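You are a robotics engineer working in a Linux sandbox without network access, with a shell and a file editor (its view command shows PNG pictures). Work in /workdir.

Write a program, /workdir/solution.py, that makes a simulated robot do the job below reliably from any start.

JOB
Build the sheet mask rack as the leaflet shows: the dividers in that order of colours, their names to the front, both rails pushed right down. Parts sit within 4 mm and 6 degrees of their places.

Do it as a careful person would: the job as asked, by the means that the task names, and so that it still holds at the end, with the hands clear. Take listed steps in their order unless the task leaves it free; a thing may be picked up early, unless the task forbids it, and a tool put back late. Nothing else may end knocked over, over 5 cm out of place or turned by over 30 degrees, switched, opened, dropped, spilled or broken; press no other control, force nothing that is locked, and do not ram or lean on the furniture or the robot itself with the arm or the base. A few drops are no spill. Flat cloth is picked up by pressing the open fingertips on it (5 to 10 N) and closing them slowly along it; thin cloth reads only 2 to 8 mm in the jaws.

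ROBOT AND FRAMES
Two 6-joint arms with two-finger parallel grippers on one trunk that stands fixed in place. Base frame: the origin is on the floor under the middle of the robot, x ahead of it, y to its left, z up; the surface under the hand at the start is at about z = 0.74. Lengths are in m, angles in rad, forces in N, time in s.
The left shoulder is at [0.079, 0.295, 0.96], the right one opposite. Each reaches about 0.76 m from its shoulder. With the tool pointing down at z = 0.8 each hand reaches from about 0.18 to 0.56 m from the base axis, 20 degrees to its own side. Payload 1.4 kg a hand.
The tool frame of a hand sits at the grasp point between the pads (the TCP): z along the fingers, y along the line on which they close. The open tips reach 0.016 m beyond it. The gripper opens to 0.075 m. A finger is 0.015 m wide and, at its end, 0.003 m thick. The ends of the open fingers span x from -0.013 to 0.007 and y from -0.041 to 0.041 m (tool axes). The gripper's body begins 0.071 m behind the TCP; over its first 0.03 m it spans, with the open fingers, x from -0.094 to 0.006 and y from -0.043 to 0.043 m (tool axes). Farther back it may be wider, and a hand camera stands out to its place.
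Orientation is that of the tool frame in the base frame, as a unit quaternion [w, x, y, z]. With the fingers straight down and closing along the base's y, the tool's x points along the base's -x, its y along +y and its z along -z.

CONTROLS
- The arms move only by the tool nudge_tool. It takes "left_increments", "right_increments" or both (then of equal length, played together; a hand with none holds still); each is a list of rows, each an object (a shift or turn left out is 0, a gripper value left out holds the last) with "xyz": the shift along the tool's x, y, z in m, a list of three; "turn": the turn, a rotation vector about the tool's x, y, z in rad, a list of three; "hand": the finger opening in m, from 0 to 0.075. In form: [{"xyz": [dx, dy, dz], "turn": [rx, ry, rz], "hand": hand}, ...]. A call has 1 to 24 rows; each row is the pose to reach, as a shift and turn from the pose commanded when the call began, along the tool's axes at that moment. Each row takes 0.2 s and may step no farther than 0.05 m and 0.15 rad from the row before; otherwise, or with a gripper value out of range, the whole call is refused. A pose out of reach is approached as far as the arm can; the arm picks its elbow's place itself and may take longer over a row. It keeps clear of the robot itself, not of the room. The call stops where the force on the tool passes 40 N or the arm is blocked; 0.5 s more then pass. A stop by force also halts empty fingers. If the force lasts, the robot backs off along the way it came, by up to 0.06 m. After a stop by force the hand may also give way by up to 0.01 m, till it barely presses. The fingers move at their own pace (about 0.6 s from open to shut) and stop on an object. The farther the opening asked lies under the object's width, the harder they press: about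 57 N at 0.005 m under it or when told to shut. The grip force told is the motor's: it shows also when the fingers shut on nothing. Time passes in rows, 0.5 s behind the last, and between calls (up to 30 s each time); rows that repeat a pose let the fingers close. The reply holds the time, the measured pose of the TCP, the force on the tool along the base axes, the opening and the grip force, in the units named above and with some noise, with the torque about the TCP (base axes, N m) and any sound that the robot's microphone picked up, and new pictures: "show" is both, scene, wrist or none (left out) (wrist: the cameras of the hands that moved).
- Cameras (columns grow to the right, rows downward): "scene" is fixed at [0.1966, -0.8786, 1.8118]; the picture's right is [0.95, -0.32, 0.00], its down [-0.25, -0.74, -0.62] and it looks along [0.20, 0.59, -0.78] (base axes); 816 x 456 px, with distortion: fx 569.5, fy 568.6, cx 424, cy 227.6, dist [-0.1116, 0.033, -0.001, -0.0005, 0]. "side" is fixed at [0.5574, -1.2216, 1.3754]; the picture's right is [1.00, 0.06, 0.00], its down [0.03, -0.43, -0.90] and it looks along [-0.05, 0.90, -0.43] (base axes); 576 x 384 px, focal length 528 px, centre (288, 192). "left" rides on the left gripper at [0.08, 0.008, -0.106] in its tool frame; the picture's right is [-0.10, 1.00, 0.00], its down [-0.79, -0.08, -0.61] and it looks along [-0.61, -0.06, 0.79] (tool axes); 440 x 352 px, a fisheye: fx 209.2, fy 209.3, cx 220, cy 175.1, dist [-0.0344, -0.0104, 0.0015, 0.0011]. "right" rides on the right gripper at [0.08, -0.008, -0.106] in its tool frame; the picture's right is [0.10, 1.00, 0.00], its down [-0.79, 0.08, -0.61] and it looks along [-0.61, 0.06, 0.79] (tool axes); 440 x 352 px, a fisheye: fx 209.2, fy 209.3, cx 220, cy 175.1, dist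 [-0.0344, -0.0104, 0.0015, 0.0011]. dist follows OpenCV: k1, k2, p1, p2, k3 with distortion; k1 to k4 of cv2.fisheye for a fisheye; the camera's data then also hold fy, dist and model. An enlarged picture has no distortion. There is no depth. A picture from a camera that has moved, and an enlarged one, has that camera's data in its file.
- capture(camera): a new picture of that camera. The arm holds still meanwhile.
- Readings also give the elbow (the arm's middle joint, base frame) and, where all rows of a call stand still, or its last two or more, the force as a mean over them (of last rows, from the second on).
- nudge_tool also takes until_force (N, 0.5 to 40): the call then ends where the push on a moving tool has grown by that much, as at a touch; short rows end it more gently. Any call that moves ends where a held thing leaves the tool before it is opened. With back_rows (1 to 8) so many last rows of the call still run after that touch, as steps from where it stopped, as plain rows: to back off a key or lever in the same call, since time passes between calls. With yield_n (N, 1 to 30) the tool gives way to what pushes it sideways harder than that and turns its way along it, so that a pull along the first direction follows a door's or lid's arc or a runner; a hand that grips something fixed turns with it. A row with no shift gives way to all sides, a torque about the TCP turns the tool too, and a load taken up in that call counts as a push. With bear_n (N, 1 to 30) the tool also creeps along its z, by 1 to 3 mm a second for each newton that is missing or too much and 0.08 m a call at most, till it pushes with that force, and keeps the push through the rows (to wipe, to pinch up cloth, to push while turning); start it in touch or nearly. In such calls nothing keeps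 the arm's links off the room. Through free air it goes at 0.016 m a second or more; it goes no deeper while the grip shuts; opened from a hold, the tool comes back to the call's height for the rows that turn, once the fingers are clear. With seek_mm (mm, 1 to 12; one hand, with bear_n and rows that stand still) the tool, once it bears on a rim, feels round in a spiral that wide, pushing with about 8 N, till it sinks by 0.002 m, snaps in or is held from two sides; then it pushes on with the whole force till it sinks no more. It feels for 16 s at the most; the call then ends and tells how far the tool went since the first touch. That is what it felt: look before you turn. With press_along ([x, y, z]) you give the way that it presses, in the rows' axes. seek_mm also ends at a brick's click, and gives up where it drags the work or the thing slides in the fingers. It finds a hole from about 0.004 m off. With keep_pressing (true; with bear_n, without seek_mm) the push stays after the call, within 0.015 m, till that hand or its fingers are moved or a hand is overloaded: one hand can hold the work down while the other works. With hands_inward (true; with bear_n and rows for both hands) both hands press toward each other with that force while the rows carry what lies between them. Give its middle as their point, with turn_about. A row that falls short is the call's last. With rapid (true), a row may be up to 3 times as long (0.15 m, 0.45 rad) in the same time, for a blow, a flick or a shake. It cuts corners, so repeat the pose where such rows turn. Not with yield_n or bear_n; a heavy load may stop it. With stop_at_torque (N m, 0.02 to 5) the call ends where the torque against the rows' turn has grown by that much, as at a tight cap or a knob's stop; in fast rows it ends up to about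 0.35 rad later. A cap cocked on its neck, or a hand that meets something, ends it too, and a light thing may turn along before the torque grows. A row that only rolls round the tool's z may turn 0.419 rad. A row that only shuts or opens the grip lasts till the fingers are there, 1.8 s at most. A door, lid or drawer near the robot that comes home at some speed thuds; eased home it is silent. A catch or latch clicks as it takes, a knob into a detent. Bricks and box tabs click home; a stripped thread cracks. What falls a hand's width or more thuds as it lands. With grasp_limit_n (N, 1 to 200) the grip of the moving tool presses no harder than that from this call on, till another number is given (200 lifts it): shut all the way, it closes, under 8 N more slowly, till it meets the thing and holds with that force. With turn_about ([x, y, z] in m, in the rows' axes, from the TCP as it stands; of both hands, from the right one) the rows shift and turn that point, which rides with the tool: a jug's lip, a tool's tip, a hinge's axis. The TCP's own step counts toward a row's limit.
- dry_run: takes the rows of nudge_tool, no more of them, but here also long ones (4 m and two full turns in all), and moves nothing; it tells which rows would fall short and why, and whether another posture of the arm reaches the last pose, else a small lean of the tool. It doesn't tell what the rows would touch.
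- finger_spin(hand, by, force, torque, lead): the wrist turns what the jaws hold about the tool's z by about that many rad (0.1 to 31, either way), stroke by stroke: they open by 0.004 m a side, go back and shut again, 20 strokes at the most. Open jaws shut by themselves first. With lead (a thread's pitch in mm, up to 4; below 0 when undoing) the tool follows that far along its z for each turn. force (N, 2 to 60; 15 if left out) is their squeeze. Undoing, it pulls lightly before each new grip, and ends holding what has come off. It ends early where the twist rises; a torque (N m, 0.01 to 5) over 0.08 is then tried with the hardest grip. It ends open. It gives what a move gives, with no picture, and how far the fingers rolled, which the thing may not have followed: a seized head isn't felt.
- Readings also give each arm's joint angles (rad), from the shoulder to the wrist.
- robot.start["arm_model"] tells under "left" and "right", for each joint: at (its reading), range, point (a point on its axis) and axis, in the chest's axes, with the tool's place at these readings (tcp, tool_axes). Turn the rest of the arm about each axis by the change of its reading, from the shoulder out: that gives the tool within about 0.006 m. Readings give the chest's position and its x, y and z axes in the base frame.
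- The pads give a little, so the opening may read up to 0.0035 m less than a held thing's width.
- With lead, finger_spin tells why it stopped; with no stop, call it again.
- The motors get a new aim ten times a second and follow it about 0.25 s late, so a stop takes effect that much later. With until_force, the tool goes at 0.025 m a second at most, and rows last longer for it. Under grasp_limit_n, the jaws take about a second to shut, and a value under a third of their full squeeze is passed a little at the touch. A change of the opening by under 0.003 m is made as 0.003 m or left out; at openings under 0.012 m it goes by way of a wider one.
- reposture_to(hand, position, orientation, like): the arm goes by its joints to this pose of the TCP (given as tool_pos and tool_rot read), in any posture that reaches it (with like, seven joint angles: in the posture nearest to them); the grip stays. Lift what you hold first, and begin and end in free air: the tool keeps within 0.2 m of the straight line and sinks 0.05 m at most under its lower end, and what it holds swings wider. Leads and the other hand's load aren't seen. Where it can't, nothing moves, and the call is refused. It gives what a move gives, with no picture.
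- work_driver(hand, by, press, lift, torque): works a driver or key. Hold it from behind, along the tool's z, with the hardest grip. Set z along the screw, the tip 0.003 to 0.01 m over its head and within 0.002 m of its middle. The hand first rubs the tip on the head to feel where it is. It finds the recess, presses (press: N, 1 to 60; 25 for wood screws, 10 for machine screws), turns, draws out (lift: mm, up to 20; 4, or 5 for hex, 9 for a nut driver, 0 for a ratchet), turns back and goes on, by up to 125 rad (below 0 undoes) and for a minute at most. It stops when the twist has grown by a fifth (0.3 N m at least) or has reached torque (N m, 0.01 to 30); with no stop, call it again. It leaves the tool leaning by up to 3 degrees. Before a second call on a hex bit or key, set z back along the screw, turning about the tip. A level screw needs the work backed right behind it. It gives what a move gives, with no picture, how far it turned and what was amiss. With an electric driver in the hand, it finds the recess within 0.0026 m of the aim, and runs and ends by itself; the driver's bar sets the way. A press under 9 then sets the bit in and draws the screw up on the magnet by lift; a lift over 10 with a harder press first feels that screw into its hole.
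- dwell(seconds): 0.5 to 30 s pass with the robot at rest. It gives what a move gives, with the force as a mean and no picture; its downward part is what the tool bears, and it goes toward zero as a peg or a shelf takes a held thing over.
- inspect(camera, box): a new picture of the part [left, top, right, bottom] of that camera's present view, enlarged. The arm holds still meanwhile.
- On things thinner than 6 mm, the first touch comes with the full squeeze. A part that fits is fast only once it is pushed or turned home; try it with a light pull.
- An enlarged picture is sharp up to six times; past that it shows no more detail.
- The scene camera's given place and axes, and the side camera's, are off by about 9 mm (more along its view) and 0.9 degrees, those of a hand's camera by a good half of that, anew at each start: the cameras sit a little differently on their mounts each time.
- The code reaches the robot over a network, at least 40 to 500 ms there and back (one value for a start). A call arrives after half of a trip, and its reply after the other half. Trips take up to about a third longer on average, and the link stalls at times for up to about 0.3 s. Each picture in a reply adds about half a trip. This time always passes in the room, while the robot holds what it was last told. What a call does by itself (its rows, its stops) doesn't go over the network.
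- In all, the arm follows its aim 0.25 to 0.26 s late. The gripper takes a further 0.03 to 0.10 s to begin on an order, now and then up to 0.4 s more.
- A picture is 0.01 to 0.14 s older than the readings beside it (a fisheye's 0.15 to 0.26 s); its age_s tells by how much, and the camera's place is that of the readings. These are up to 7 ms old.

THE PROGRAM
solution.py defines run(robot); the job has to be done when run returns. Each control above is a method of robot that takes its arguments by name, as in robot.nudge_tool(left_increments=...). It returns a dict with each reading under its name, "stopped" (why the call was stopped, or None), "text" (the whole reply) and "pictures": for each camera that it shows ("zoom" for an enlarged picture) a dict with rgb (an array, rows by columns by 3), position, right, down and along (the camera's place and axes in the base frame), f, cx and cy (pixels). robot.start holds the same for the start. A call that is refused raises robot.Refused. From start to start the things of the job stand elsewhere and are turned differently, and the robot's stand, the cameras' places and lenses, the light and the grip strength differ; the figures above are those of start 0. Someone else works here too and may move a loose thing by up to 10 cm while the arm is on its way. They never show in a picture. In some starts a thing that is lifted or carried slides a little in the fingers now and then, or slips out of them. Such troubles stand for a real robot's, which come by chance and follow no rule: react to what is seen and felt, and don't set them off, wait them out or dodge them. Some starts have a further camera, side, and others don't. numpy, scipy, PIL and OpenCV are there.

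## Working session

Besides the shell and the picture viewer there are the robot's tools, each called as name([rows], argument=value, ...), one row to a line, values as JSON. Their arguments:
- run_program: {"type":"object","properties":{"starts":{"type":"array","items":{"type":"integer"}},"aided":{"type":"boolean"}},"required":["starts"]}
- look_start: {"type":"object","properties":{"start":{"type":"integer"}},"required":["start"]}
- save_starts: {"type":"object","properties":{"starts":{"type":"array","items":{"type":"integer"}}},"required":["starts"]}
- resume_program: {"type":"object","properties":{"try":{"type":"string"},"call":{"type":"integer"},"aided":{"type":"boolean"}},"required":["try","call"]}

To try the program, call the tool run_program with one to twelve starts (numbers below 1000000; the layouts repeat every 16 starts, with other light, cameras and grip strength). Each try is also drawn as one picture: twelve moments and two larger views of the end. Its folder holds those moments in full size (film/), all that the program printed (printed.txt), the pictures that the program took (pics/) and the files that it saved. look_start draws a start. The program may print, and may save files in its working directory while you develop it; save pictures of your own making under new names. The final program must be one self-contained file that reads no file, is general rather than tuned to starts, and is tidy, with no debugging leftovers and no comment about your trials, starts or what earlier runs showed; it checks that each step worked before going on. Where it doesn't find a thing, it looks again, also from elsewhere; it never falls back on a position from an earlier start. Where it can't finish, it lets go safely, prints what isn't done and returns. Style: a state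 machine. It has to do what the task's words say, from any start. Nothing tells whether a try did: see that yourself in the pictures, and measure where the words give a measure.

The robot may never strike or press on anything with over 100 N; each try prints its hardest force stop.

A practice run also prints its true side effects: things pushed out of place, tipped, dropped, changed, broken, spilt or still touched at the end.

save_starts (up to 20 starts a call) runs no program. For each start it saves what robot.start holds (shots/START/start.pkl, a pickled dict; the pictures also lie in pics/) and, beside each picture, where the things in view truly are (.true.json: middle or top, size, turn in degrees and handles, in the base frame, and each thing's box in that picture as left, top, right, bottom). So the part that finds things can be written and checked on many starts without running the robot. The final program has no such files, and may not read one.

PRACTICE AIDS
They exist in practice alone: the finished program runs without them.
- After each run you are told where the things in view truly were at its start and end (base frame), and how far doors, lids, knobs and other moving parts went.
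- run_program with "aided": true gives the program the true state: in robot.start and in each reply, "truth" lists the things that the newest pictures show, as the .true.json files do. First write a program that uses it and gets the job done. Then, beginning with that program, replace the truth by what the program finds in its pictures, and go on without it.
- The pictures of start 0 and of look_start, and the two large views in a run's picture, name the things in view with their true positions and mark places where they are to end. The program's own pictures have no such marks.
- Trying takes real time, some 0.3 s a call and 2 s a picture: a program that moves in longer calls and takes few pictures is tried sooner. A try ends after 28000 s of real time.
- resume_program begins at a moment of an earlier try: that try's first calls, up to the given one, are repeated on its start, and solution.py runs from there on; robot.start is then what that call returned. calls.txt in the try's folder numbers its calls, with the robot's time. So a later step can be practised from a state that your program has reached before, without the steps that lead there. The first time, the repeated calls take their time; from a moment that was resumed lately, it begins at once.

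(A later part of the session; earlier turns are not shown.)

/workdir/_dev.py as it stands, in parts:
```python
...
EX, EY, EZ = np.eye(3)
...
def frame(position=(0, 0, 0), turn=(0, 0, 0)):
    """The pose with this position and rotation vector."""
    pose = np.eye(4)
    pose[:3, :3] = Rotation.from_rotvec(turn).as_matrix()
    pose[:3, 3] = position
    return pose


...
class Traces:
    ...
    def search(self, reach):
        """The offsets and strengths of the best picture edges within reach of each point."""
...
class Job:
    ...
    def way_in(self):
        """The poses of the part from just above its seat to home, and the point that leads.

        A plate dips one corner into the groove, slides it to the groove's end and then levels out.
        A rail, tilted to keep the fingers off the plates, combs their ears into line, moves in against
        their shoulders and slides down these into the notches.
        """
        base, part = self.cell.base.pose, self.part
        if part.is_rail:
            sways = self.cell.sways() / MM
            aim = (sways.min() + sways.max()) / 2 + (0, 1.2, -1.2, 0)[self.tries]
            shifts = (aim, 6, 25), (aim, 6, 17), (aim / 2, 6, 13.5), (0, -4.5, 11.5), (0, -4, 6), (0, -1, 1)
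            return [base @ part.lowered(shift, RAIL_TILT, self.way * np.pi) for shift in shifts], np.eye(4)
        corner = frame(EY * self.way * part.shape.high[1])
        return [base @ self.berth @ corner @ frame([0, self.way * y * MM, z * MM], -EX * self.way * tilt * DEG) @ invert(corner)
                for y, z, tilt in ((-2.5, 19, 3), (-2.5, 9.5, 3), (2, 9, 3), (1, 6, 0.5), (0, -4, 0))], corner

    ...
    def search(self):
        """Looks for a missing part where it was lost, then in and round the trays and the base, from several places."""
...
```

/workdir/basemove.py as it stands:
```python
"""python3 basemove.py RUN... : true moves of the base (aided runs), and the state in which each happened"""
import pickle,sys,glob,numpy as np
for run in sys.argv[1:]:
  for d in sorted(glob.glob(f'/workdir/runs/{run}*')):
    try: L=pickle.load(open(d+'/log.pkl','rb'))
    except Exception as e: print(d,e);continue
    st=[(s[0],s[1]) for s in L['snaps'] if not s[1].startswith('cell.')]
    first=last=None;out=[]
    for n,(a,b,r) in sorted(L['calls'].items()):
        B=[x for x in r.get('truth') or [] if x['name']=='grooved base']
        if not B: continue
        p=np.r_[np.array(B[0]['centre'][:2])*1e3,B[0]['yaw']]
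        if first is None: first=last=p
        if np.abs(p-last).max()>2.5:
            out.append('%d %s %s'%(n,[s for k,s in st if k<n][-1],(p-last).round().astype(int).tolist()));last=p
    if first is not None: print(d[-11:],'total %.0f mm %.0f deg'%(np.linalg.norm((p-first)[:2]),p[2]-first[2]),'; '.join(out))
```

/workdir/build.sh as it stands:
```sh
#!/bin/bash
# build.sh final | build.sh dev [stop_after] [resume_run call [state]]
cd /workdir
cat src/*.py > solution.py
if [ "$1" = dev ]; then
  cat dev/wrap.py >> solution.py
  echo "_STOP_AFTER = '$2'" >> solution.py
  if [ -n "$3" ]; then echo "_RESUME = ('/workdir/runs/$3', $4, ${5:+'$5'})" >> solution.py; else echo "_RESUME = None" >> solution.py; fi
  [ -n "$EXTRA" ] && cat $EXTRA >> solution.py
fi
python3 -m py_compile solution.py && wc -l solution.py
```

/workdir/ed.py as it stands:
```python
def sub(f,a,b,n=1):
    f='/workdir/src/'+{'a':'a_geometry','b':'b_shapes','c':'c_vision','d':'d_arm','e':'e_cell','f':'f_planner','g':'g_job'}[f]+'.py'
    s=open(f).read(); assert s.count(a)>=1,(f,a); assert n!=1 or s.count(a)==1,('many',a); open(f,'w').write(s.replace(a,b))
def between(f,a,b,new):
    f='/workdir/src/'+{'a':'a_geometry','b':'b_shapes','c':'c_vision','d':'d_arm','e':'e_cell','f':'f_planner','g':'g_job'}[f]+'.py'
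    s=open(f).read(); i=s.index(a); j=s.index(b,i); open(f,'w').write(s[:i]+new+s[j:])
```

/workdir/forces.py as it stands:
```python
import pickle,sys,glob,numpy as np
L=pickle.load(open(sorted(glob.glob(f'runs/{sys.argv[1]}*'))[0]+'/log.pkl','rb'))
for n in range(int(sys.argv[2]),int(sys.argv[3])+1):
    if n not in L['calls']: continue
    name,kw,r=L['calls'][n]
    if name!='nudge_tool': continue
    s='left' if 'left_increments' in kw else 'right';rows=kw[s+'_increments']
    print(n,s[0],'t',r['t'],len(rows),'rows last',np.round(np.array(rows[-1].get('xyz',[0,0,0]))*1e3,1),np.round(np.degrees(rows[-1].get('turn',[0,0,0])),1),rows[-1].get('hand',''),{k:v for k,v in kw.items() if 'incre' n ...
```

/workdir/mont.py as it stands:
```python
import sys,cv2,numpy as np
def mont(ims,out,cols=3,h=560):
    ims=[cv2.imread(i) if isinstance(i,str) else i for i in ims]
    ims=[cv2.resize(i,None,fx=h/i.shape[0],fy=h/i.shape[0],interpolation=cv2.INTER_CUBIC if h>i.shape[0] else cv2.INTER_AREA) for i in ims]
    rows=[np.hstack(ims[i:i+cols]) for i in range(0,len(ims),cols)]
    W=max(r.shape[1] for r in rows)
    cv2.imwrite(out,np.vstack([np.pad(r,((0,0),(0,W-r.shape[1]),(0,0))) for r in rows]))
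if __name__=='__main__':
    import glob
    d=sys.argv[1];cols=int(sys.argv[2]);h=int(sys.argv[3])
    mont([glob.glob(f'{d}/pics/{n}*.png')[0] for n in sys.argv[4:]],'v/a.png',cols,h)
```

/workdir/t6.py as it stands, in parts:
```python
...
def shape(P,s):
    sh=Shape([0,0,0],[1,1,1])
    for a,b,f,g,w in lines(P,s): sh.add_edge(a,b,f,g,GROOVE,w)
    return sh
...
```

View /workdir/v/a.png

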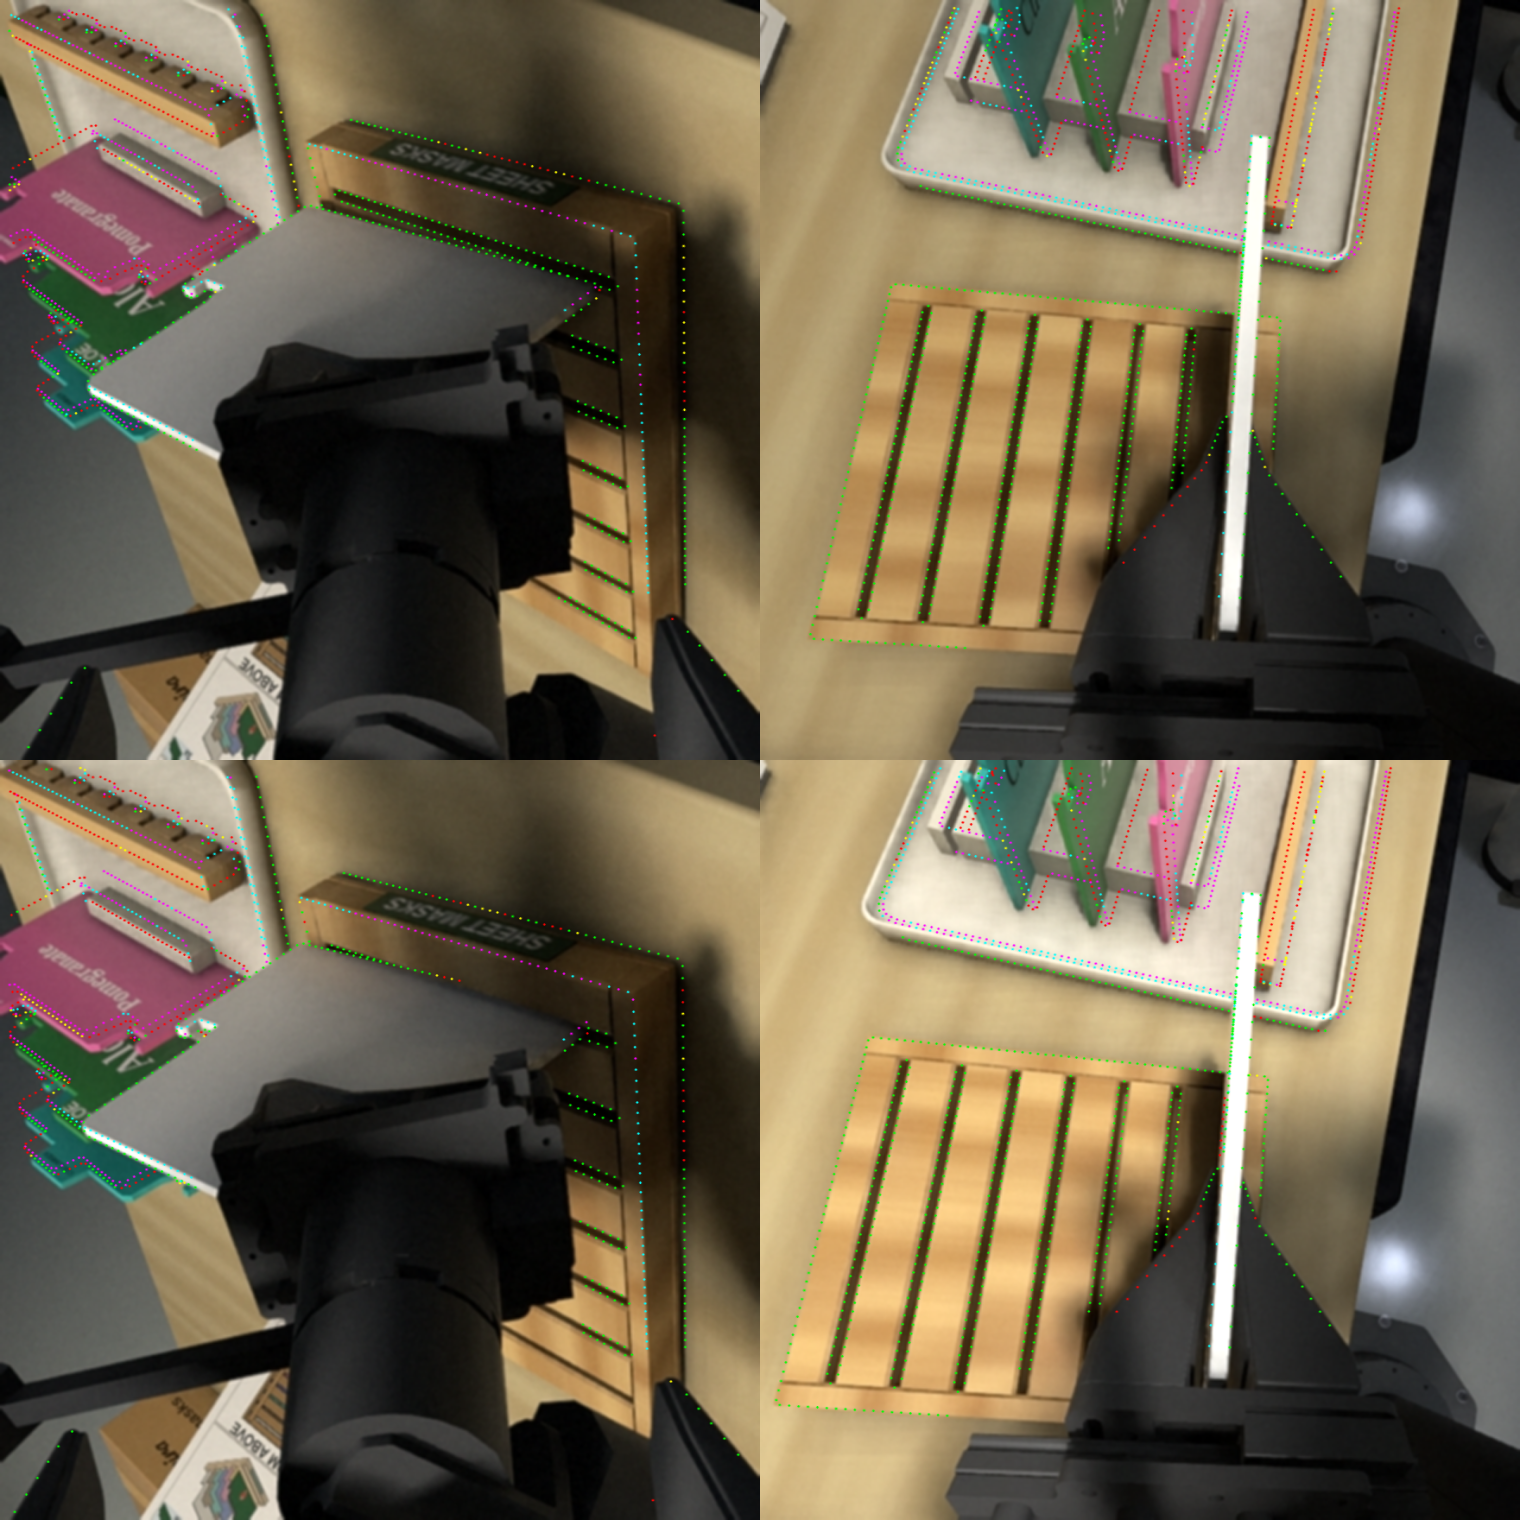

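```bash
cd /workdir && cat > ins.py <<'EOF'
"""python3 ins.py RUN...: every plate insert with the offsets before and after"""
import sys,glob,re,numpy as np
tot=bad=0;good=[]
for run in sys.argv[1:]:
  for d in sorted(glob.glob(f'/workdir/runs/{run}*')):
    try: L=open(d+'/trace.txt').read().splitlines()
    except: continue
    off=lambda l:np.array(re.search(r'off \[(.*?)\]',l).group(1).split(),float)
    shown=0
    for i,l in enumerate(L):
        if ' INSERT ' in l and 'rail' not in l:
            j=i+1;posts=[]
            while j<len(L) and not re.match(r' *\d+ t\d+ cpu',L[j]):
                if 'off [' in L[j]: posts.append(off(L[j]))
                j+=1
            ok=j<len(L) and 'RELEASE' in L[j];tot+=1
            pre=off(L[i-1]) if 'off [' in L[i-1] else None
            if ok and len(posts)==1: good.append(np.r_[pre[1]*np.sign(-pre[3]),posts[0][1]*np.sign(-pre[3])]);continue
            bad+=not ok;shown+=1
            if shown<3 and posts: print(d[-11:],l.split()[0],' '.join(l.split()[4:]),'ok' if ok else 'NO',pre.round(1).tolist(),'->',posts[0].round(1).tolist())
print(tot,bad,np.percentile(good,[2,10,50,90,98],axis=0).round(1).T)
EOF
python3 ins.py 023 024 025 027 028 029
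```

```text
023_start29 154 cucumber divider right y+1 z76 h-1 l-16 NO [-0.8, -2.3, 22.7, -2.9, 0.1, -0.0] -> [0.4, -1.0, 10.3, -1.5, -0.8, -0.0]
023_start30 236 blueberry divider right y-31 z77 h+1 l-35 ok [-0.6, 2.6, 23.1, 3.5, -0.0, 0.4] -> [0.1, 0.4, 0.7, 1.0, 0.1, -0.3]
023_start32 50 back plate right y-2 z93 h-1 l-15 NO [-168.0, -2.0, 22.5, -3.0, 0.1, 0.2] -> [-168.5, -1.1, 11.6, -1.5, -0.1, -0.1]
023_start32 144 olive divider right y-44 z76 h+1 l-30 ok [0.7, 1.8, 22.7, 2.9, -0.2, -0.0] -> [0.5, -0.1, 1.0, 0.8, 0.2, -0.0]
023_start44 123 olive divider right y-46 z44 h+1 l-30 ok [0.6, 2.3, 22.3, 3.1, -0.0, -0.0] -> [0.4, -0.2, 1.6, 1.1, -0.5, -0.1]
023_start44 329 aloe divider right y+29 z67 h-1 l-32 ok [-0.9, -5.6, 24.1, -4.0, -0.2, -0.2] -> [-0.7, -0.8, 3.0, -2.2, -0.4, 0.0]
024_start37 202 blueberry divider right y-44 z66 h+1 l-31 ok [-0.0, 2.4, 22.2, 2.6, 0.2, -0.2] -> [0.8, -0.2, 1.0, 1.1, 0.2, -0.2]
024_start45 294 aloe divider right y+29 z66 h-1 l-35 NO [-0.7, -3.6, 22.8, -3.2, 0.2, -0.3] -> [-0.4, -0.3, 11.3, -1.6, -0.6, 0.1]
024_start45 322 aloe divider right y+30 z67 h-1 l-38 NO [-0.9, -2.0, 23.8, -2.8, 0.7, -0.2] -> [-1.2, -1.9, 13.0, -1.8, 0.1, 0.4]
024_start49 131 olive divider right y-45 z77 h+1 l-47 ok [-0.5, 3.3, 22.1, 3.0, 0.5, 0.1] -> [0.6, -0.3, 1.3, 1.1, -0.7, -0.3]
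024_start49 265 pomegranate divider right y-32 z69 h+1 l-15 ok [-0.2, 3.3, 22.7, 3.1, -0.2, 0.3] -> [0.0, -0.3, 1.0, 0.8, 0.6, -0.2]
024_start50 153 back plate right y-15 z98 h+1 l-45 ok [0.0, 2.6, 22.6, 3.3, 0.1, -0.0] -> [0.8, -0.4, 1.8, 0.8, -0.6, -0.0]
024_start50 236 olive divider right y-30 z67 h+1 l-45 ok [-0.6, 2.6, 22.8, 3.1, 0.2, -0.0] -> [1.5, -0.2, 1.4, 0.7, -0.6, -0.1]
024_start68 210 blueberry divider right y-30 z66 h+1 l-30 ok [0.0, 3.0, 22.2, 2.9, 0.3, 0.1] -> [0.1, 0.6, 0.8, 1.0, -0.2, -0.1]
024_start68 244 pomegranate divider right y-30 z68 h+1 l-15 ok [0.1, 2.9, 23.3, 3.0, 0.0, -0.2] -> [0.3, -0.5, 0.9, 0.8, 0.2, 0.1]
024_start71 58 back plate right y+15 z97 h-1 l-15 NO [-167.8, -1.9, 22.8, -3.4, -0.3, 0.1] -> [-168.2, 0.1, 14.5, -1.0, -0.1, -0.1]
024_start71 72 back plate right y+15 z97 h-1 l-15 ok [-168.3, -2.4, 23.2, -3.4, 0.2, 0.3] -> [-168.0, 0.3, 3.3, -0.6, 0.2, 0.2]
024_start72 95 back plate right y-15 z97 h+1 l-45 ok [-0.6, 2.1, 23.0, 3.1, 0.1, -0.1] -> [0.4, -0.5, 2.5, 0.7, -0.3, 0.1]
024_start72 143 olive divider right y-45 z66 h+1 l-45 ok [-0.2, 2.1, 21.5, 3.0, -0.2, 0.0] -> [0.4, -0.4, 2.0, 1.2, -0.2, -0.2]
024_start73 144 olive divider right y-45 z77 h+1 l-45 ok [0.8, 2.8, 22.6, 3.4, -0.4, -0.0] -> [0.6, -0.6, 2.4, 0.3, -0.3, 0.1]
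024_start73 367 aloe divider right y+31 z64 h-1 l-16 ok [-0.8, -3.4, 21.2, -2.8, 0.1, -0.2] -> [-0.5, -0.1, 1.6, -0.6, -0.0, -0.2]
024_start74 159 olive divider right y-29 z77 h+1 l-60 ok [-0.8, 3.2, 21.7, 3.0, -0.1, 0.3] -> [0.3, 0.1, 0.4, 1.2, 0.3, -0.4]
025_start45 143 cucumber divider right y-1 z78 h-1 l-15 NO [-0.8, -2.2, 22.3, -3.0, 0.3, -0.2] -> [0.7, -1.4, 10.6, -1.4, -0.5, 0.1]
025_start45 232 pomegranate divider right y-31 z69 h+1 l-19 ok [-0.8, 2.6, 22.4, 3.1, 0.2, 0.2] -> [0.5, -0.2, 1.1, 0.6, 0.1, -0.0]
025_start50 100 back plate right y-15 z96 h+1 l-45 ok [0.0, 2.2, 23.7, 3.1, 0.1, 0.2] -> [0.2, -0.3, 1.1, 0.8, -0.3, -0.1]
025_start50 150 olive divider right y-44 z49 h+1 l-33 ok [0.3, 2.0, 23.0, 2.9, 0.2, 0.0] -> [0.3, -0.2, 1.3, 0.5, -0.7, -0.2]
025_start70 127 back plate right y-16 z98 h+1 l-45 ok [-0.2, 2.4, 22.8, 3.1, -0.1, -0.2] -> [0.3, -0.3, 1.9, 0.5, 0.1, -0.1]
025_start71 60 back plate right y+15 z96 h-1 l-15 NO [-168.2, -1.8, 23.2, -2.8, -0.1, 0.0] -> [-168.3, -1.0, 12.2, -1.4, -0.1, -0.3]
025_start71 154 olive divider right y-45 z77 h+1 l-45 ok [0.1, 2.3, 24.2, 3.0, 0.2, -0.3] -> [-0.2, -0.2, 1.4, 1.1, -0.0, -0.1]
025_start74 271 pomegranate divider right y-29 z68 h+1 l-15 ok [-0.1, 2.6, 23.6, 3.0, 0.0, 0.1] -> [0.3, -0.5, 1.3, 0.6, -0.4, -0.2]
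025_start74 348 aloe divider right y+30 z69 h-1 l-30 NO [1.0, -2.8, 23.4, -3.2, -0.0, 0.2] -> [0.7, -1.1, 11.6, -1.6, -0.6, -0.1]
025_start76 58 back plate right y+13 z96 h-1 l-45 NO [-167.4, -1.7, 21.8, -3.0, -0.4, 0.0] -> [-168.4, -0.1, 11.6, -2.7, 0.9, 0.3]
025_start76 68 back plate right y+13 z96 h-1 l-45 NO [-167.7, -2.8, 22.4, -3.0, -0.4, 0.2] -> [-168.5, 1.2, 1.5, -0.6, 0.4, 0.0]
025_start78 130 olive divider right y-45 z77 h+1 l-45 ok [-0.1, 3.3, 23.2, 2.9, 0.2, 0.2] -> [0.5, 0.6, 1.4, 1.2, 0.4, -0.1]
029_start79 165 olive divider right y-42 z96 h-1 l+30 NO [-1.0, 2.5, 22.6, 2.8, 0.4, 0.3] -> [-3.4, 1.7, 19.3, 2.9, 0.5, 0.0]
029_start79 262 blueberry divider right y-39 z60 h-1 l+30 ok [-0.6, 2.9, 23.5, 3.5, 0.3, 0.2] -> [-0.4, 0.0, 1.4, 0.5, -0.1, 0.4]
029_start81 146 olive divider right y-46 z77 h+1 l-45 ok [-0.2, 2.8, 22.1, 3.1, -0.1, 0.1] -> [0.4, -0.2, 1.2, 0.7, -0.2, -0.0]
029_start81 216 blueberry divider right y-31 z58 h+1 l-44 ok [-0.6, 3.7, 22.7, 3.3, 0.0, 0.3] -> [0.3, -0.2, 1.4, 1.2, -0.4, 0.1]
029_start84 193 olive divider right y-45 z77 h+1 l-33 ok [-0.1, 2.4, 22.5, 3.2, -0.0, 0.1] -> [0.4, 0.2, 1.0, 1.0, -0.5, -0.1]
029_start84 370 honey divider right y-45 z65 h+1 l-45 ok [0.8, 2.0, 22.8, 3.0, -0.3, -0.3] -> [0.6, 0.4, 1.7, 1.3, 0.1, -0.1]
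029_start86 219 cucumber divider right y+0 z77 h+1 l-1 ok [0.2, -2.5, 21.4, -2.8, 0.2, -0.2] -> [-0.3, -0.4, 1.3, -0.5, -0.1, -0.2]
029_start87 80 back plate right y+15 z92 h-1 l-15 NO [-167.4, -1.4, 22.4, -2.8, -0.5, 0.5] -> [-168.2, -1.6, 11.3, -1.4, 0.1, -0.2]
029_start87 168 olive divider right y-31 z66 h+1 l-45 ok [-0.7, 3.7, 22.3, 3.2, 0.0, 0.2] -> [0.2, -0.2, 1.3, 0.9, -0.2, -0.2]
029_start88 118 back plate right y-15 z96 h+1 l-45 ok [0.1, 2.9, 22.5, 3.3, -0.4, 0.0] -> [0.4, -0.2, 0.9, 1.0, -0.0, 0.0]
029_start91 288 honey divider left y+0 z69 h+1 l+30 ok [0.1, -2.3, 22.8, -3.2, 0.2, -0.3] -> [-0.2, -1.1, 1.2, -0.8, 0.1, 0.2]
029_start92 85 back plate right y+11 z91 h-1 l-45 NO [-167.3, -3.2, 23.2, -3.1, -0.0, 0.2] -> [-169.7, -11.9, 14.3, -4.1, 0.5, 0.5]
029_start92 98 back plate right y+9 z91 h-1 l-45 NO [-168.3, -2.1, 23.7, -3.2, -0.3, 0.2] -> [-169.0, -12.9, 13.5, -4.4, 0.2, 0.2]
029_start93 319 aloe divider right y+31 z70 h-1 l-33 ok [-0.2, -2.3, 23.6, -3.0, 0.2, 0.1] -> [0.2, -0.0, 1.3, -0.6, -0.3, 0.2]
317 39 [[-3.7 -3.4 -2.5 -1.6 -1.2]
 [-0.9 -0.6 -0.1  0.5  0.7]]
```

```bash
cd /workdir && python3 - <<'EOF'
from ed import *
sub('g','''        corner = frame(EY * self.way * part.shape.high[1])
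''','''        corner, slide = frame(EY * self.way * part.shape.high[1]), 5 + 2.5 * self.tries
''')
sub('g','''((-2.5, 19, 3), (-2.5, 9.5, 3), (2, 9, 3), (1, 6, 0.5), (0, -4, 0))], corner''',
'''((-2.5, 19, 4), (-2.5, 10, 4), (slide, 9, 4), (slide - 1, 6, 0.5), (0.5, -4, 0))], corner''')
sub('g','''A plate dips one corner into the groove, slides it to the groove's end and then levels out.''',
'''A plate dips one corner into the groove, leans it against the groove's end and then levels out.''')
EOF
./build.sh dev back 029_start92 75
```

```text
2396 solution.py
```

resume_program(try="029_start92", call=75, aided=true)

```text
start 92: the program ran to its end; ended at 409 s after 199 calls; force stops 0; side effects: none; picture: runs/030_start92/film.png
truly, at the start (base frame, m): grooved base middle [0.483, -0.173, 0.751], turned -82.0 degrees; back plate middle [0.587, -0.437, 0.811], turned -88.0 degrees; olive divider middle [0.51, 0.11, 0.801], turned -87.0 degrees; cucumber divider middle [0.536, -0.438, 0.801], turned -88.0 degrees; blueberry divider middle [0.465, 0.108, 0.801], turned -87.0 degrees; pomegranate divider middle [0.449, -0.441, 0.795], turned -88.0 degrees; honey divider middle [0.557, 0.112, 0.795], turned -87.0 degrees; aloe divider middle [0.494, -0.44, 0.795], turned -88.0 degrees; notched rail middle [0.361, 0.103, 0.755], turned 3.0 degrees; notched rail middle [0.387, -0.444, 0.755], turned 2.0 degrees; left file tray middle [0.453, 0.107, 0.75], turned -87.0 degrees; right file tray middle [0.479, -0.44, 0.75], turned -88.0 degrees
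truly, at the end (base frame, m): grooved base middle [0.444, -0.207, 0.751], turned -72.0 degrees; back plate middle [0.528, -0.18, 0.814], turned -72.0 degrees; olive divider middle [0.51, 0.11, 0.801], turned -87.0 degrees; cucumber divider middle [0.536, -0.438, 0.801], turned -88.0 degrees; blueberry divider middle [0.465, 0.108, 0.801], turned -87.0 degrees; pomegranate divider middle [0.449, -0.441, 0.795], turned -88.0 degrees; honey divider middle [0.557, 0.112, 0.795], turned -87.0 degrees; aloe divider middle [0.494, -0.44, 0.795], turned -88.0 degrees; notched rail middle [0.361, 0.103, 0.755], turned 3.0 degrees; notched rail middle [0.387, -0.444, 0.755], turned 2.0 degrees; rack leaflet middle [0.787, -0.197, 0.873], turned -84.0 degrees; right file tray middle [0.479, -0.44, 0.75], turned -88.0 degrees; left file tray middle [0.453, 0.107, 0.75], turned -87.0 degrees
insert: the back plate does not go in
```

```bash
cd /workdir && cat runs/030_start92/trace.txt | sed 's/base [0-9./]* Rhand.*\(\[l\)/\1/' | cut -c1-150 | head -50; python3 basemove.py 030; python3 forces.py 030_start92 85 100 | cut -c1-200
```

```text
 75 t115 cpu1 ALIGN back plate right y+14 z95 h-1 l-45
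      77 look ok [l 307 0.93] (70 0.94) [r 351 0.98] (57 0.97) off [-192.19    3.31   81.67    1.14    0.36    0.96]
      81 look ok [l 147 0.83] (93 0.92) [r 380 0.98] (68 0.95) off [-168.77   -1.58   24.08   -5.4    -0.23   -0.33]
      85 look ok [l 176 0.87] (90 0.93) [r 380 0.99] (68 0.95) off [-167.54   -4.49   24.35   -4.15    0.21    0.48]
      89 look ok [l 179 0.89] (93 0.93) [r 377 0.98] (68 0.95) off [-166.66   -0.5    25.57   -3.65   -0.85   -1.05]
      93 look ok [l 179 0.87] (91 0.89) [r 374 0.99] (68 0.95) off [-167.67   -1.54   25.25   -4.09   -0.16    0.01]
 93 t134 cpu7 INSERT back plate right y+8 z91 h-1 l-45
   call 94 STOP stopped in row 14 (right hand): the force on the tool changed by as much as was   
      96 look ok [l 125 0.84] (64 0.89) [r 422 0.97] (55 0.94) off [-170.68    5.03   11.87   -1.23    1.18   -0.1 ]
 97 t141 cpu8 ALIGN back plate right y+9 z93 h-1 l-45
      99 look ok [l 176 0.88] (91 0.91) [r 398 0.99] (69 0.95) off [-167.46   -0.09   21.18   -2.61   -0.26   -0.21]
      103 look ok [l 165 0.89] (90 0.91) [r 385 0.98] (68 0.95) off [-167.93   -2.82   24.27   -4.25   -0.19   -0.14]
103 t146 cpu9 INSERT back plate right y+8 z91 h-1 l-45
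      106 look ok [l 116 0.85] (58 0.91) [r 440 0.97] (57 0.97) off [-170.15    1.69    4.1    -0.86    0.86    0.06]
   call 107 STOP stopped in row 8 (right hand): the force on the tool changed by as much as was a  
      109 look ok [l 110 0.88] (59 0.89) [r 438 0.97] (57 0.97) off [-170.66    2.34    4.62   -0.86    0.48    0.16]
110 t158 cpu12 ALIGN back plate right y+10 z90 h-1 l-46
      112 look ok [l 169 0.86] (90 0.93) [r 395 0.97] (57 0.97) off [-169.58    0.09   21.51   -2.32    0.81   -0.51]
      116 look ok [l 173 0.85] (88 0.96) [r 371 0.99] (57 0.97) off [-167.42   -4.35   25.34   -4.21   -0.39   -0.19]
      120 look ok [l 170 0.84] (89 0.94) [r 377 0.99] (70 0.97) off [-166.54   -0.47   25.02   -3.92   -0.07   -0.02]
      124 look ok [l 167 0.83] (89 0.93) [r 377 0.98] (70 0.97) off [-167.82   -1.99   24.96   -4.08   -0.07    0.14]
124 t171 cpu17 INSERT back plate right y+10 z90 h-1 l-46
      128 look ok [l 111 0.87] (59 0.91) [r 421 0.97] (59 0.97) off [-170.48    2.05    5.2    -0.07    2.06    0.06]
   call 129 STOP stopped in row 9 (right hand): the force on the tool changed by as much as was a  
      131 look ok [l 97 0.90] (59 0.92) [r 422 0.97] (59 0.97) off [-171.09    3.38    5.07   -0.77    0.87   -0.22]
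132 t185 cpu19 ALIGN back plate right y+10 z90 h-1 l-48
      134 look ok [l 147 0.90] (89 0.93) [r 395 0.97] (59 0.97) off [-169.69    3.84   19.29   -0.81    0.68   -0.59]
      138 look ok [l 155 0.84] (85 0.95) [r 364 0.99] (59 0.97) off [-167.69   -3.08   24.99   -4.1    -0.44   -0.04]
138 t190 cpu21 INSERT back plate right y+10 z90 h-1 l-48
      142 look ok [l 95 0.90] (58 0.91) [r 411 0.97] (54 0.95) off [-170.97    3.91    5.81   -0.33    1.37    0.02]
   call 143 STOP stopped in row 10 (right hand): the force on the tool changed by as much as was   
      145 look ok [l 89 0.86] (57 0.92) [r 407 0.97] (54 0.95) off [-171.48    4.34    6.06   -0.99    1.19   -0.04]
insert: the back plate does not go in
146 t203 cpu23 RECOVER back plate right y+9 z89 h-1 l-50
151 t216 cpu23 SURVEY back plate right y+9 z89 h-1 l-50
      154 look ok base 0.2/0.4 Lhand 1.7/0.5 load 0.0/0.0 [l 519 0.96] (0 0.00) off [-217.3  -146.97  169.12   35.19  -44.58  -98.98]
      156 look ok Ltray 1.4/0.0 Lhand 1.6/0.7 load 0.0/0.0 [l 425 0.96] (0 0.00)
      157 take_stock - Lhand 0.3/0.1 load 0.0/0.0 [l 391 0.96] (0 0.00)
158 t232 cpu25 CARRY back plate right y+9 z89 h-1 l-50
158 t232 cpu26 APPROACH back plate right y+9 z89 h-1 l-50
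162 t245 cpu27 ALIGN back plate right y+9 z89 h-1 l-50
      164 look ok [l 274 0.91] (71 0.94) [r 302 0.99] (70 0.97) off [-190.23   -0.57   75.64    1.74   -1.1     0.52]
      167 look ok [l 119 0.83] (90 0.96) [r 360 0.98] (70 0.97) off [-168.56   -1.76   25.26   -4.71   -0.09   -0.13]
167 t249 cpu29 INSERT back plate right y+10 z90 h-1 l-51
      170 look ok [l 96 0.82] (78 0.95) [r 370 0.97] (61 0.97) off [-169.07  -11.83   14.2    -4.2     0.61    0.27]
171 t258 cpu30 ALIGN back plate right y+11 z91 h-1 l-51
      173 look ok [l 96 0.77] (89 0.89) [r 387 0.98] (71 0.97) off [-169.43   -2.1    16.04   -2.59    0.82   -0.48]
      177 look ok [l 104 0.87] (90 0.96) [r 375 0.98] (70 0.97) off [-169.5     0.03   20.42   -3.29    0.19   -0.28]
      180 look ok [l 128 0.83] (90 0.96) [r 361 0.99] (71 0.97) off [-167.09   -1.59   24.46   -4.08   -0.23    0.08]
      183 look ok [l 130 0.82] (89 0.96) [r 361 0.99] (71 0.97) off [-167.06   -2.4    24.66   -4.25   -0.38    0.18]
030_start92 total 31 mm 9 deg 125 insert [-1, -5, 3]; 143 insert [1, -4, 1]; 187 insert [2, -4, 2]; 203 insert [1, -4, 1]; 207 insert [3, -6, 1]; 228 draw_nearer [-7, -3, 0]; 229 draw_nearer [-8, -2, 0]
86 r t 128.3 5 rows last [-1.2  0.5 -1.6] [-0.2 -0.2  0.5]  {} p [0.3727, -0.1664, 0.8622] F [0.1, 0.6, -1.0] T [0.02, 0.01, 0.02] w 0.0034 
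87 r t 129.9 5 rows last [-0.4  0.5 -1.3] [-0.2  0.2 -0. ]  {} p [0.3718, -0.164, 0.8637] F [-2.0, -0.6, -0.3] T [-0.01, -0.02, -0.01] w 0.0034 
90 r t 132.8 5 rows last [-0.1  0.3  1.6] [ 0.2  0.3 -1.4]  {} p [0.3709, -0.1654, 0.8615] F [0.2, 0.5, -0.5] T [-0.01, 0.02, 0.0] w 0.0034 
91 r t 134.3 5 rows last [ 0.9 -0.9 -0.7] [ 0.2 -0.3  0. ]  {} p [0.372, -0.1653, 0.8635] F [1.3, 1.2, -1.0] T [0.0, -0.03, 0.03] w 0.0034 
94 r t 138.9 18 rows last [-18.3   0.3  21.9] [ 0.1 -4.   0.1]  {'until_force': 10} p [0.3705, -0.1662, 0.8517] F [-0.3, -1.9, 0.5] T [-0.03, 0.0, 0.01] w 0.0034 STOP
97 r t 141.4 4 rows last [ 9.3 -0.1 -5.6] [0.9 2.9 0.4]  {} p [0.3712, -0.1671, 0.8601] F [-1.6, 0.1, 0.1] T [0.06, 0.05, 0.03] w 0.0034 
100 r t 144.1 5 rows last [ 2.1  0.2 -2. ] [-0.1  1.4 -0.4]  {} p [0.3728, -0.166, 0.8628] F [-0.8, -1.6, -0.2] T [0.0, 0.02, 0.01] w 0.0034 
```

```bash
cd /workdir && python3 chk.py 030_start92 1.5 | head -40; python3 forces.py 030_start92 104 110 | cut -c1-200;  python3 forces.py 030_start92 125 132 | cut -c1-200; python3 rp.py 030_start92 103 109 >/dev/null; python3 - <<'EOF'
import cv2
a=cv2.imread('/workdir/v/a.png');cv2.imwrite('/workdir/v/a.png',cv2.resize(a,None,fx=.75,fy=.75,interpolation=cv2.INTER_AREA))
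EOF
```

```text
77 back plate held [-2.4  2.5  2.7]
81 back plate held [-2.   4.8  1.8]
85 back plate held [-1.8  3.7  2.2]
89 back plate held [-2.6  4.1  2.4]
93 back plate held [-2.7  4.6  2.1]
96 back plate held [-1.5  3.9  0.8]
99 back plate held [-1.4  5.1  2.1]
103 back plate held [-1.6  5.3  2.1]
106 back plate held [-1.8  3.2  3.1]
109 back plate held [-1.6  4.7  3.6]
112 back plate held [-2.1  4.5  4.5]
116 back plate held [-2.   4.4  4.2]
120 back plate held [-2.4  4.2  3.9]
124 back plate held [-2.4  4.7  3.8]
128 back plate held [-2.1  3.1  3.2]
131 back plate held [-2.1  4.8  4.1]
134 back plate held [-2.1  4.6  4.3]
138 back plate held [-1.8  4.7  3.8]
142 back plate held [-2.1  4.6  4.8]
145 back plate held [-1.9  5.6  5. ]
164 back plate held [-2.4  3.9  3.6]
167 back plate held [-2.2  5.3  3. ]
170 back plate held [-0.6  4.6  3. ]
173 back plate held [-1.3  5.4  3. ]
177 back plate held [-1.8  5.2  2.3]
180 back plate held [-1.9  4.9  2.3]
183 back plate held [-1.8  5.3  2.5]
186 back plate held [-1.6  4.8  2.8]
189 back plate held [-1.5  6.8  4. ]
192 back plate held [-1.   4.6  3.7]
196 back plate held [-1.5  6.4  3.2]
199 back plate held [-1.   9.6  2.3]
202 back plate held [-1.3  8.3  2.6]
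206 back plate held [-1.4  9.   2.8]
209 back plate held [-0.8  6.9 -0.6]
214 back plate  [-0.5  3.3  0.2]
219 back plate  [-0.2  2.8 -0. ]
221 back plate  [-0.4  2.4 -0. ]
223 back plate  [-2.1  2.  -0. ]
237 back plate  [-1.9  0.4 -0.2]
104 r t 151.0 19 rows last [-18.3  -0.   20.3] [ 0.2 -4.2 -0. ]  {'until_force': 13} p [0.3712, -0.1713, 0.8414] F [-2.6, 5.6, 4.8] T [0.22, 0.13, -0.14] w 0.0034 
107 r t 154.5 9 rows last [-3.7 -0.7  7.2] [ 0.6 -0.8  0.7]  {'until_force': 13} p [0.3699, -0.1712, 0.8422] F [-2.0, -0.1, 1.1] T [-0.07, 0.01, -0.02] w 0.0034 STOP
110 r t 157.7 6 rows last [ 15.   -1.5 -12. ] [-0.1  2.8  0.1]  {} p [0.3714, -0.1699, 0.8586] F [-1.6, -1.2, -0.9] T [0.07, 0.03, 0.05] w 0.0034 
125 r t 177.3 20 rows last [-18.6   0.4  20.9] [-0.  -4.   0.2]  {'until_force': 16} p [0.3708, -0.1769, 0.8421] F [-2.7, 7.6, 7.0] T [-0.12, 0.08, -0.03] w 0.0034 
126 r t 178.2 1 rows last [-8.  -2.4  3.6] [-0.2 -2.4  1.7]  {'until_force': 16} p [0.3717, -0.1765, 0.8406] F [-4.6, 3.6, 9.0] T [-0.22, 0.09, 0.22] w 0.0034 
129 r t 182.1 11 rows last [-5.5  0.8  7.1] [1.3 0.  1.6]  {'until_force': 16} p [0.3689, -0.1761, 0.842] F [-1.5, -0.6, 0.8] T [-0.06, 0.04, 0.03] w 0.0034 STOP
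132 r t 185.1 6 rows last [ 14.5  -1.7 -13.3] [ 0.6  1.  -0. ]  {} p [0.3697, -0.1739, 0.8568] F [-0.6, 0.4, -1.2] T [0.04, 0.07, 0.0] w 0.0034 
```

View /workdir/v/a.png

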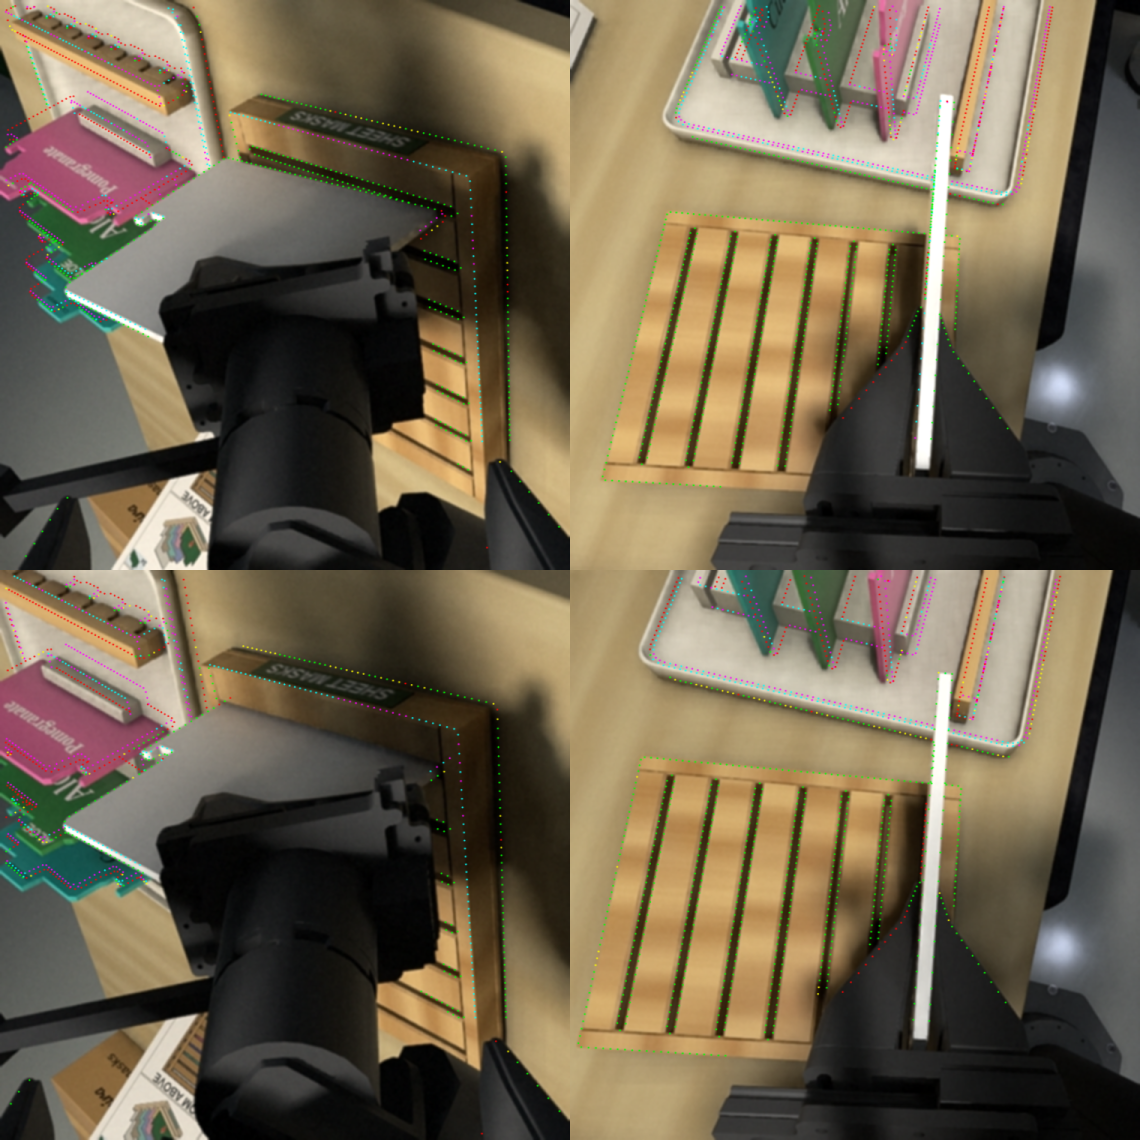

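```bash
cd /workdir && cat rp.py; python3 chk.py 029_start92 2.5 | head -12;  for s in 79 80 81 82 83 84 86 87 88 91 93; do echo -n "$s "; python3 chk.py 029_start$s 3.2 | tail -4 | tr '\n' ';' | cut -c1-230; echo; done
```

```text
"""offline replay of looks. python3 rp.py RUN call... -> v/a.png with overlays of the re-run looks that contain those calls"""
import glob,sys,time,pickle,os
_s=''.join(open(f).read() for f in sorted(glob.glob('/workdir/src/*.py')))+open('/workdir/dev/wrap.py').read()
import os as _os;_t='/workdir/_dev.%d'%_os.getpid();open(_t,'w').write(_s+"\n_STOP_AFTER=''\n_RESUME=None\n");_os.replace(_t,'/workdir/_dev.py')
import _dev
from _dev import *
from mont import mont
def rundir(r): return sorted(glob.glob(f'/workdir/runs/{r}*'))[0]
class Replay:
    class Refused(Exception): pass
    def __init__(s,run):
        s.dir=rundir(run);s.log=pickle.load(open(s.dir+'/log.pkl','rb'));s.start=s.log['start'];s.n=0
        for k in('left','right'): s.start['pictures'][k]['rgb']=np.zeros((352,440,3),np.uint8)
        s.job=Job(s);s.cell=s.job.cell
        keys=[(n,k) for n,(_,_,r) in sorted(s.log['calls'].items()) for k in sorted(r.get('pictures') or {})]
        files=sorted(glob.glob(s.dir+'/pics/*.png'),key=lambda f:(int(os.path.basename(f).split('_')[0]),f))
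        s.files=dict(zip(keys,files[len(files)-len(keys):] if not os.path.exists(s.dir+'/log.bad') else [f for f in files if not os.path.basename(f).startswith('000_')]))
    def reply(s,n):
        name,kw,r=s.log['calls'][n];r=dict(r)
        if r.get('pictures'):
            r['pictures']={k:dict(p,rgb=cv2.imread(s.files[n,k])[:,:,::-1].copy()) for k,p in r['pictures'].items()}
        return r
    def __getattr__(s,name):
        def call(**kw):
            s.n+=1;assert s.log['calls'][s.n][0]==name,(s.n,name,s.log['calls'][s.n][0]);return s.reply(s.n)
        return call
    def at(s,n,looks=None):
        """the last snapshot taken before call n"""
        c=[x for x in s.log['snaps'] if x[0]<n and (looks is None or x[1].startswith('cell.')==looks)][-1]
        _dev._restore(s.job,c[3]);s.n=c[0]
        for a in s.cell.arms.values():
            _,(end,),_=a.rods(a.pose[None])[-1];al=unit(transform(invert(a.pose),end)-a.kinematics.wrist)
            a.motor.local=from_axes(a.kinematics.wrist,al,np.cross(EZ,al),EZ)
        return c
    def relook(s,n):
        c=s.at(n,True);O=_dev._objects(s.job)
        dec=lambda v:[dec(x) for x in v] if isinstance(v,list) else O[v[1]] if isinstance(v,tuple) and v[0]=='@ref' else v
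        a,k=c[2];views=[];view=s.cell.view
        def spy(*b,**c): views.append(view(*b,**c));return views[-1]
        s.cell.view=spy
        try: res=getattr(s.cell,c[1][5:])(*[dec(x) for x in a],**k)
        finally: del s.cell.view
        return c[1],res,views
    def overlay(self,v,**k):
        B=self.cell.bodies();return _dev._draw(v,B,[b for b in B if not isinstance(b.shape,(PalmShape,BlockShape)) and not (isinstance(b.shape,FingerShape) and b.parent is not v.camera.parent)],**k)
if __name__=='__main__':
    R=Replay(sys.argv[1]);ims=[]
    for n in map(int,sys.argv[2:]):
        name,res,views=R.relook(n);print(n,name,bool(res))
        ims+=[R.overlay(v) for v in views]
    mont(ims,'/workdir/v/a.png',2 if len(ims)<5 else 3,760 if len(ims)<5 else 600)
77 back plate held [-2.4  2.5  2.7]
81 back plate held [-2.1  2.6  2.3]
85 back plate held [-2.   2.8  2.1]
95 back plate held [-2.   4.6  2.5]
98 back plate held [-2.3  3.8  2.6]
101 back plate held [-1.8  4.5  1.3]
104 back plate held [-1.   4.6  2.3]
108 back plate held [-1.5  4.2  1.8]
112 back plate held [-1.9  3.9  1.6]
115 back plate held [-2.3  4.4  2.5]
118 back plate held [-1.6  4.8  1.5]
121 back plate held [-1.5  5.2  1.9]
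79 97 back plate held [-2.5  2.9 10.4];63 median [ 0.   0.1 -1. ] p90 [1.2 1.  1.5];

80 86 back plate held [-3.5  1.3 12.6];62 median [ 0.5  0.3 -0.3] p90 [1.2 0.7 1.1];

81 82 back plate held [-5.8  1.9 13.9];64 median [ 0.4 -0.2 -0.5] p90 [1.5 1.  1.2];

82 133 back plate held [-4.3  2.1 13.8];61 median [ 0.4 -0.3 -0.6] p90 [1.1 1.2 1.2];

83 47 median [ 0.7  0.1 -0.5] p90 [1.4 0.8 1.3];

84 129 back plate held [-3.   0.1 14.2];64 median [ 0.5  0.1 -0.6] p90 [1.2 0.8 1.4];

86 121 back plate held [-4.3  1.2 13.8];59 median [ 0.1 -0.4 -0.6] p90 [1.2 1.  1.5];

87 105 back plate held [-4.4  0.6 11.7];63 median [ 0.9 -0.  -0.5] p90 [1.5 0.6 1.3];

88 106 back plate held [-0.8  0.3 14.7];61 median [ 0.8  0.  -0.7] p90 [1.5 0.6 1.6];

91 56 median [ 0.3 -0.6 -0.6] p90 [1.  1.4 1.4];

93 56 median [ 0.9 -0.2 -0.7] p90 [1.6 0.6 1.4];
```

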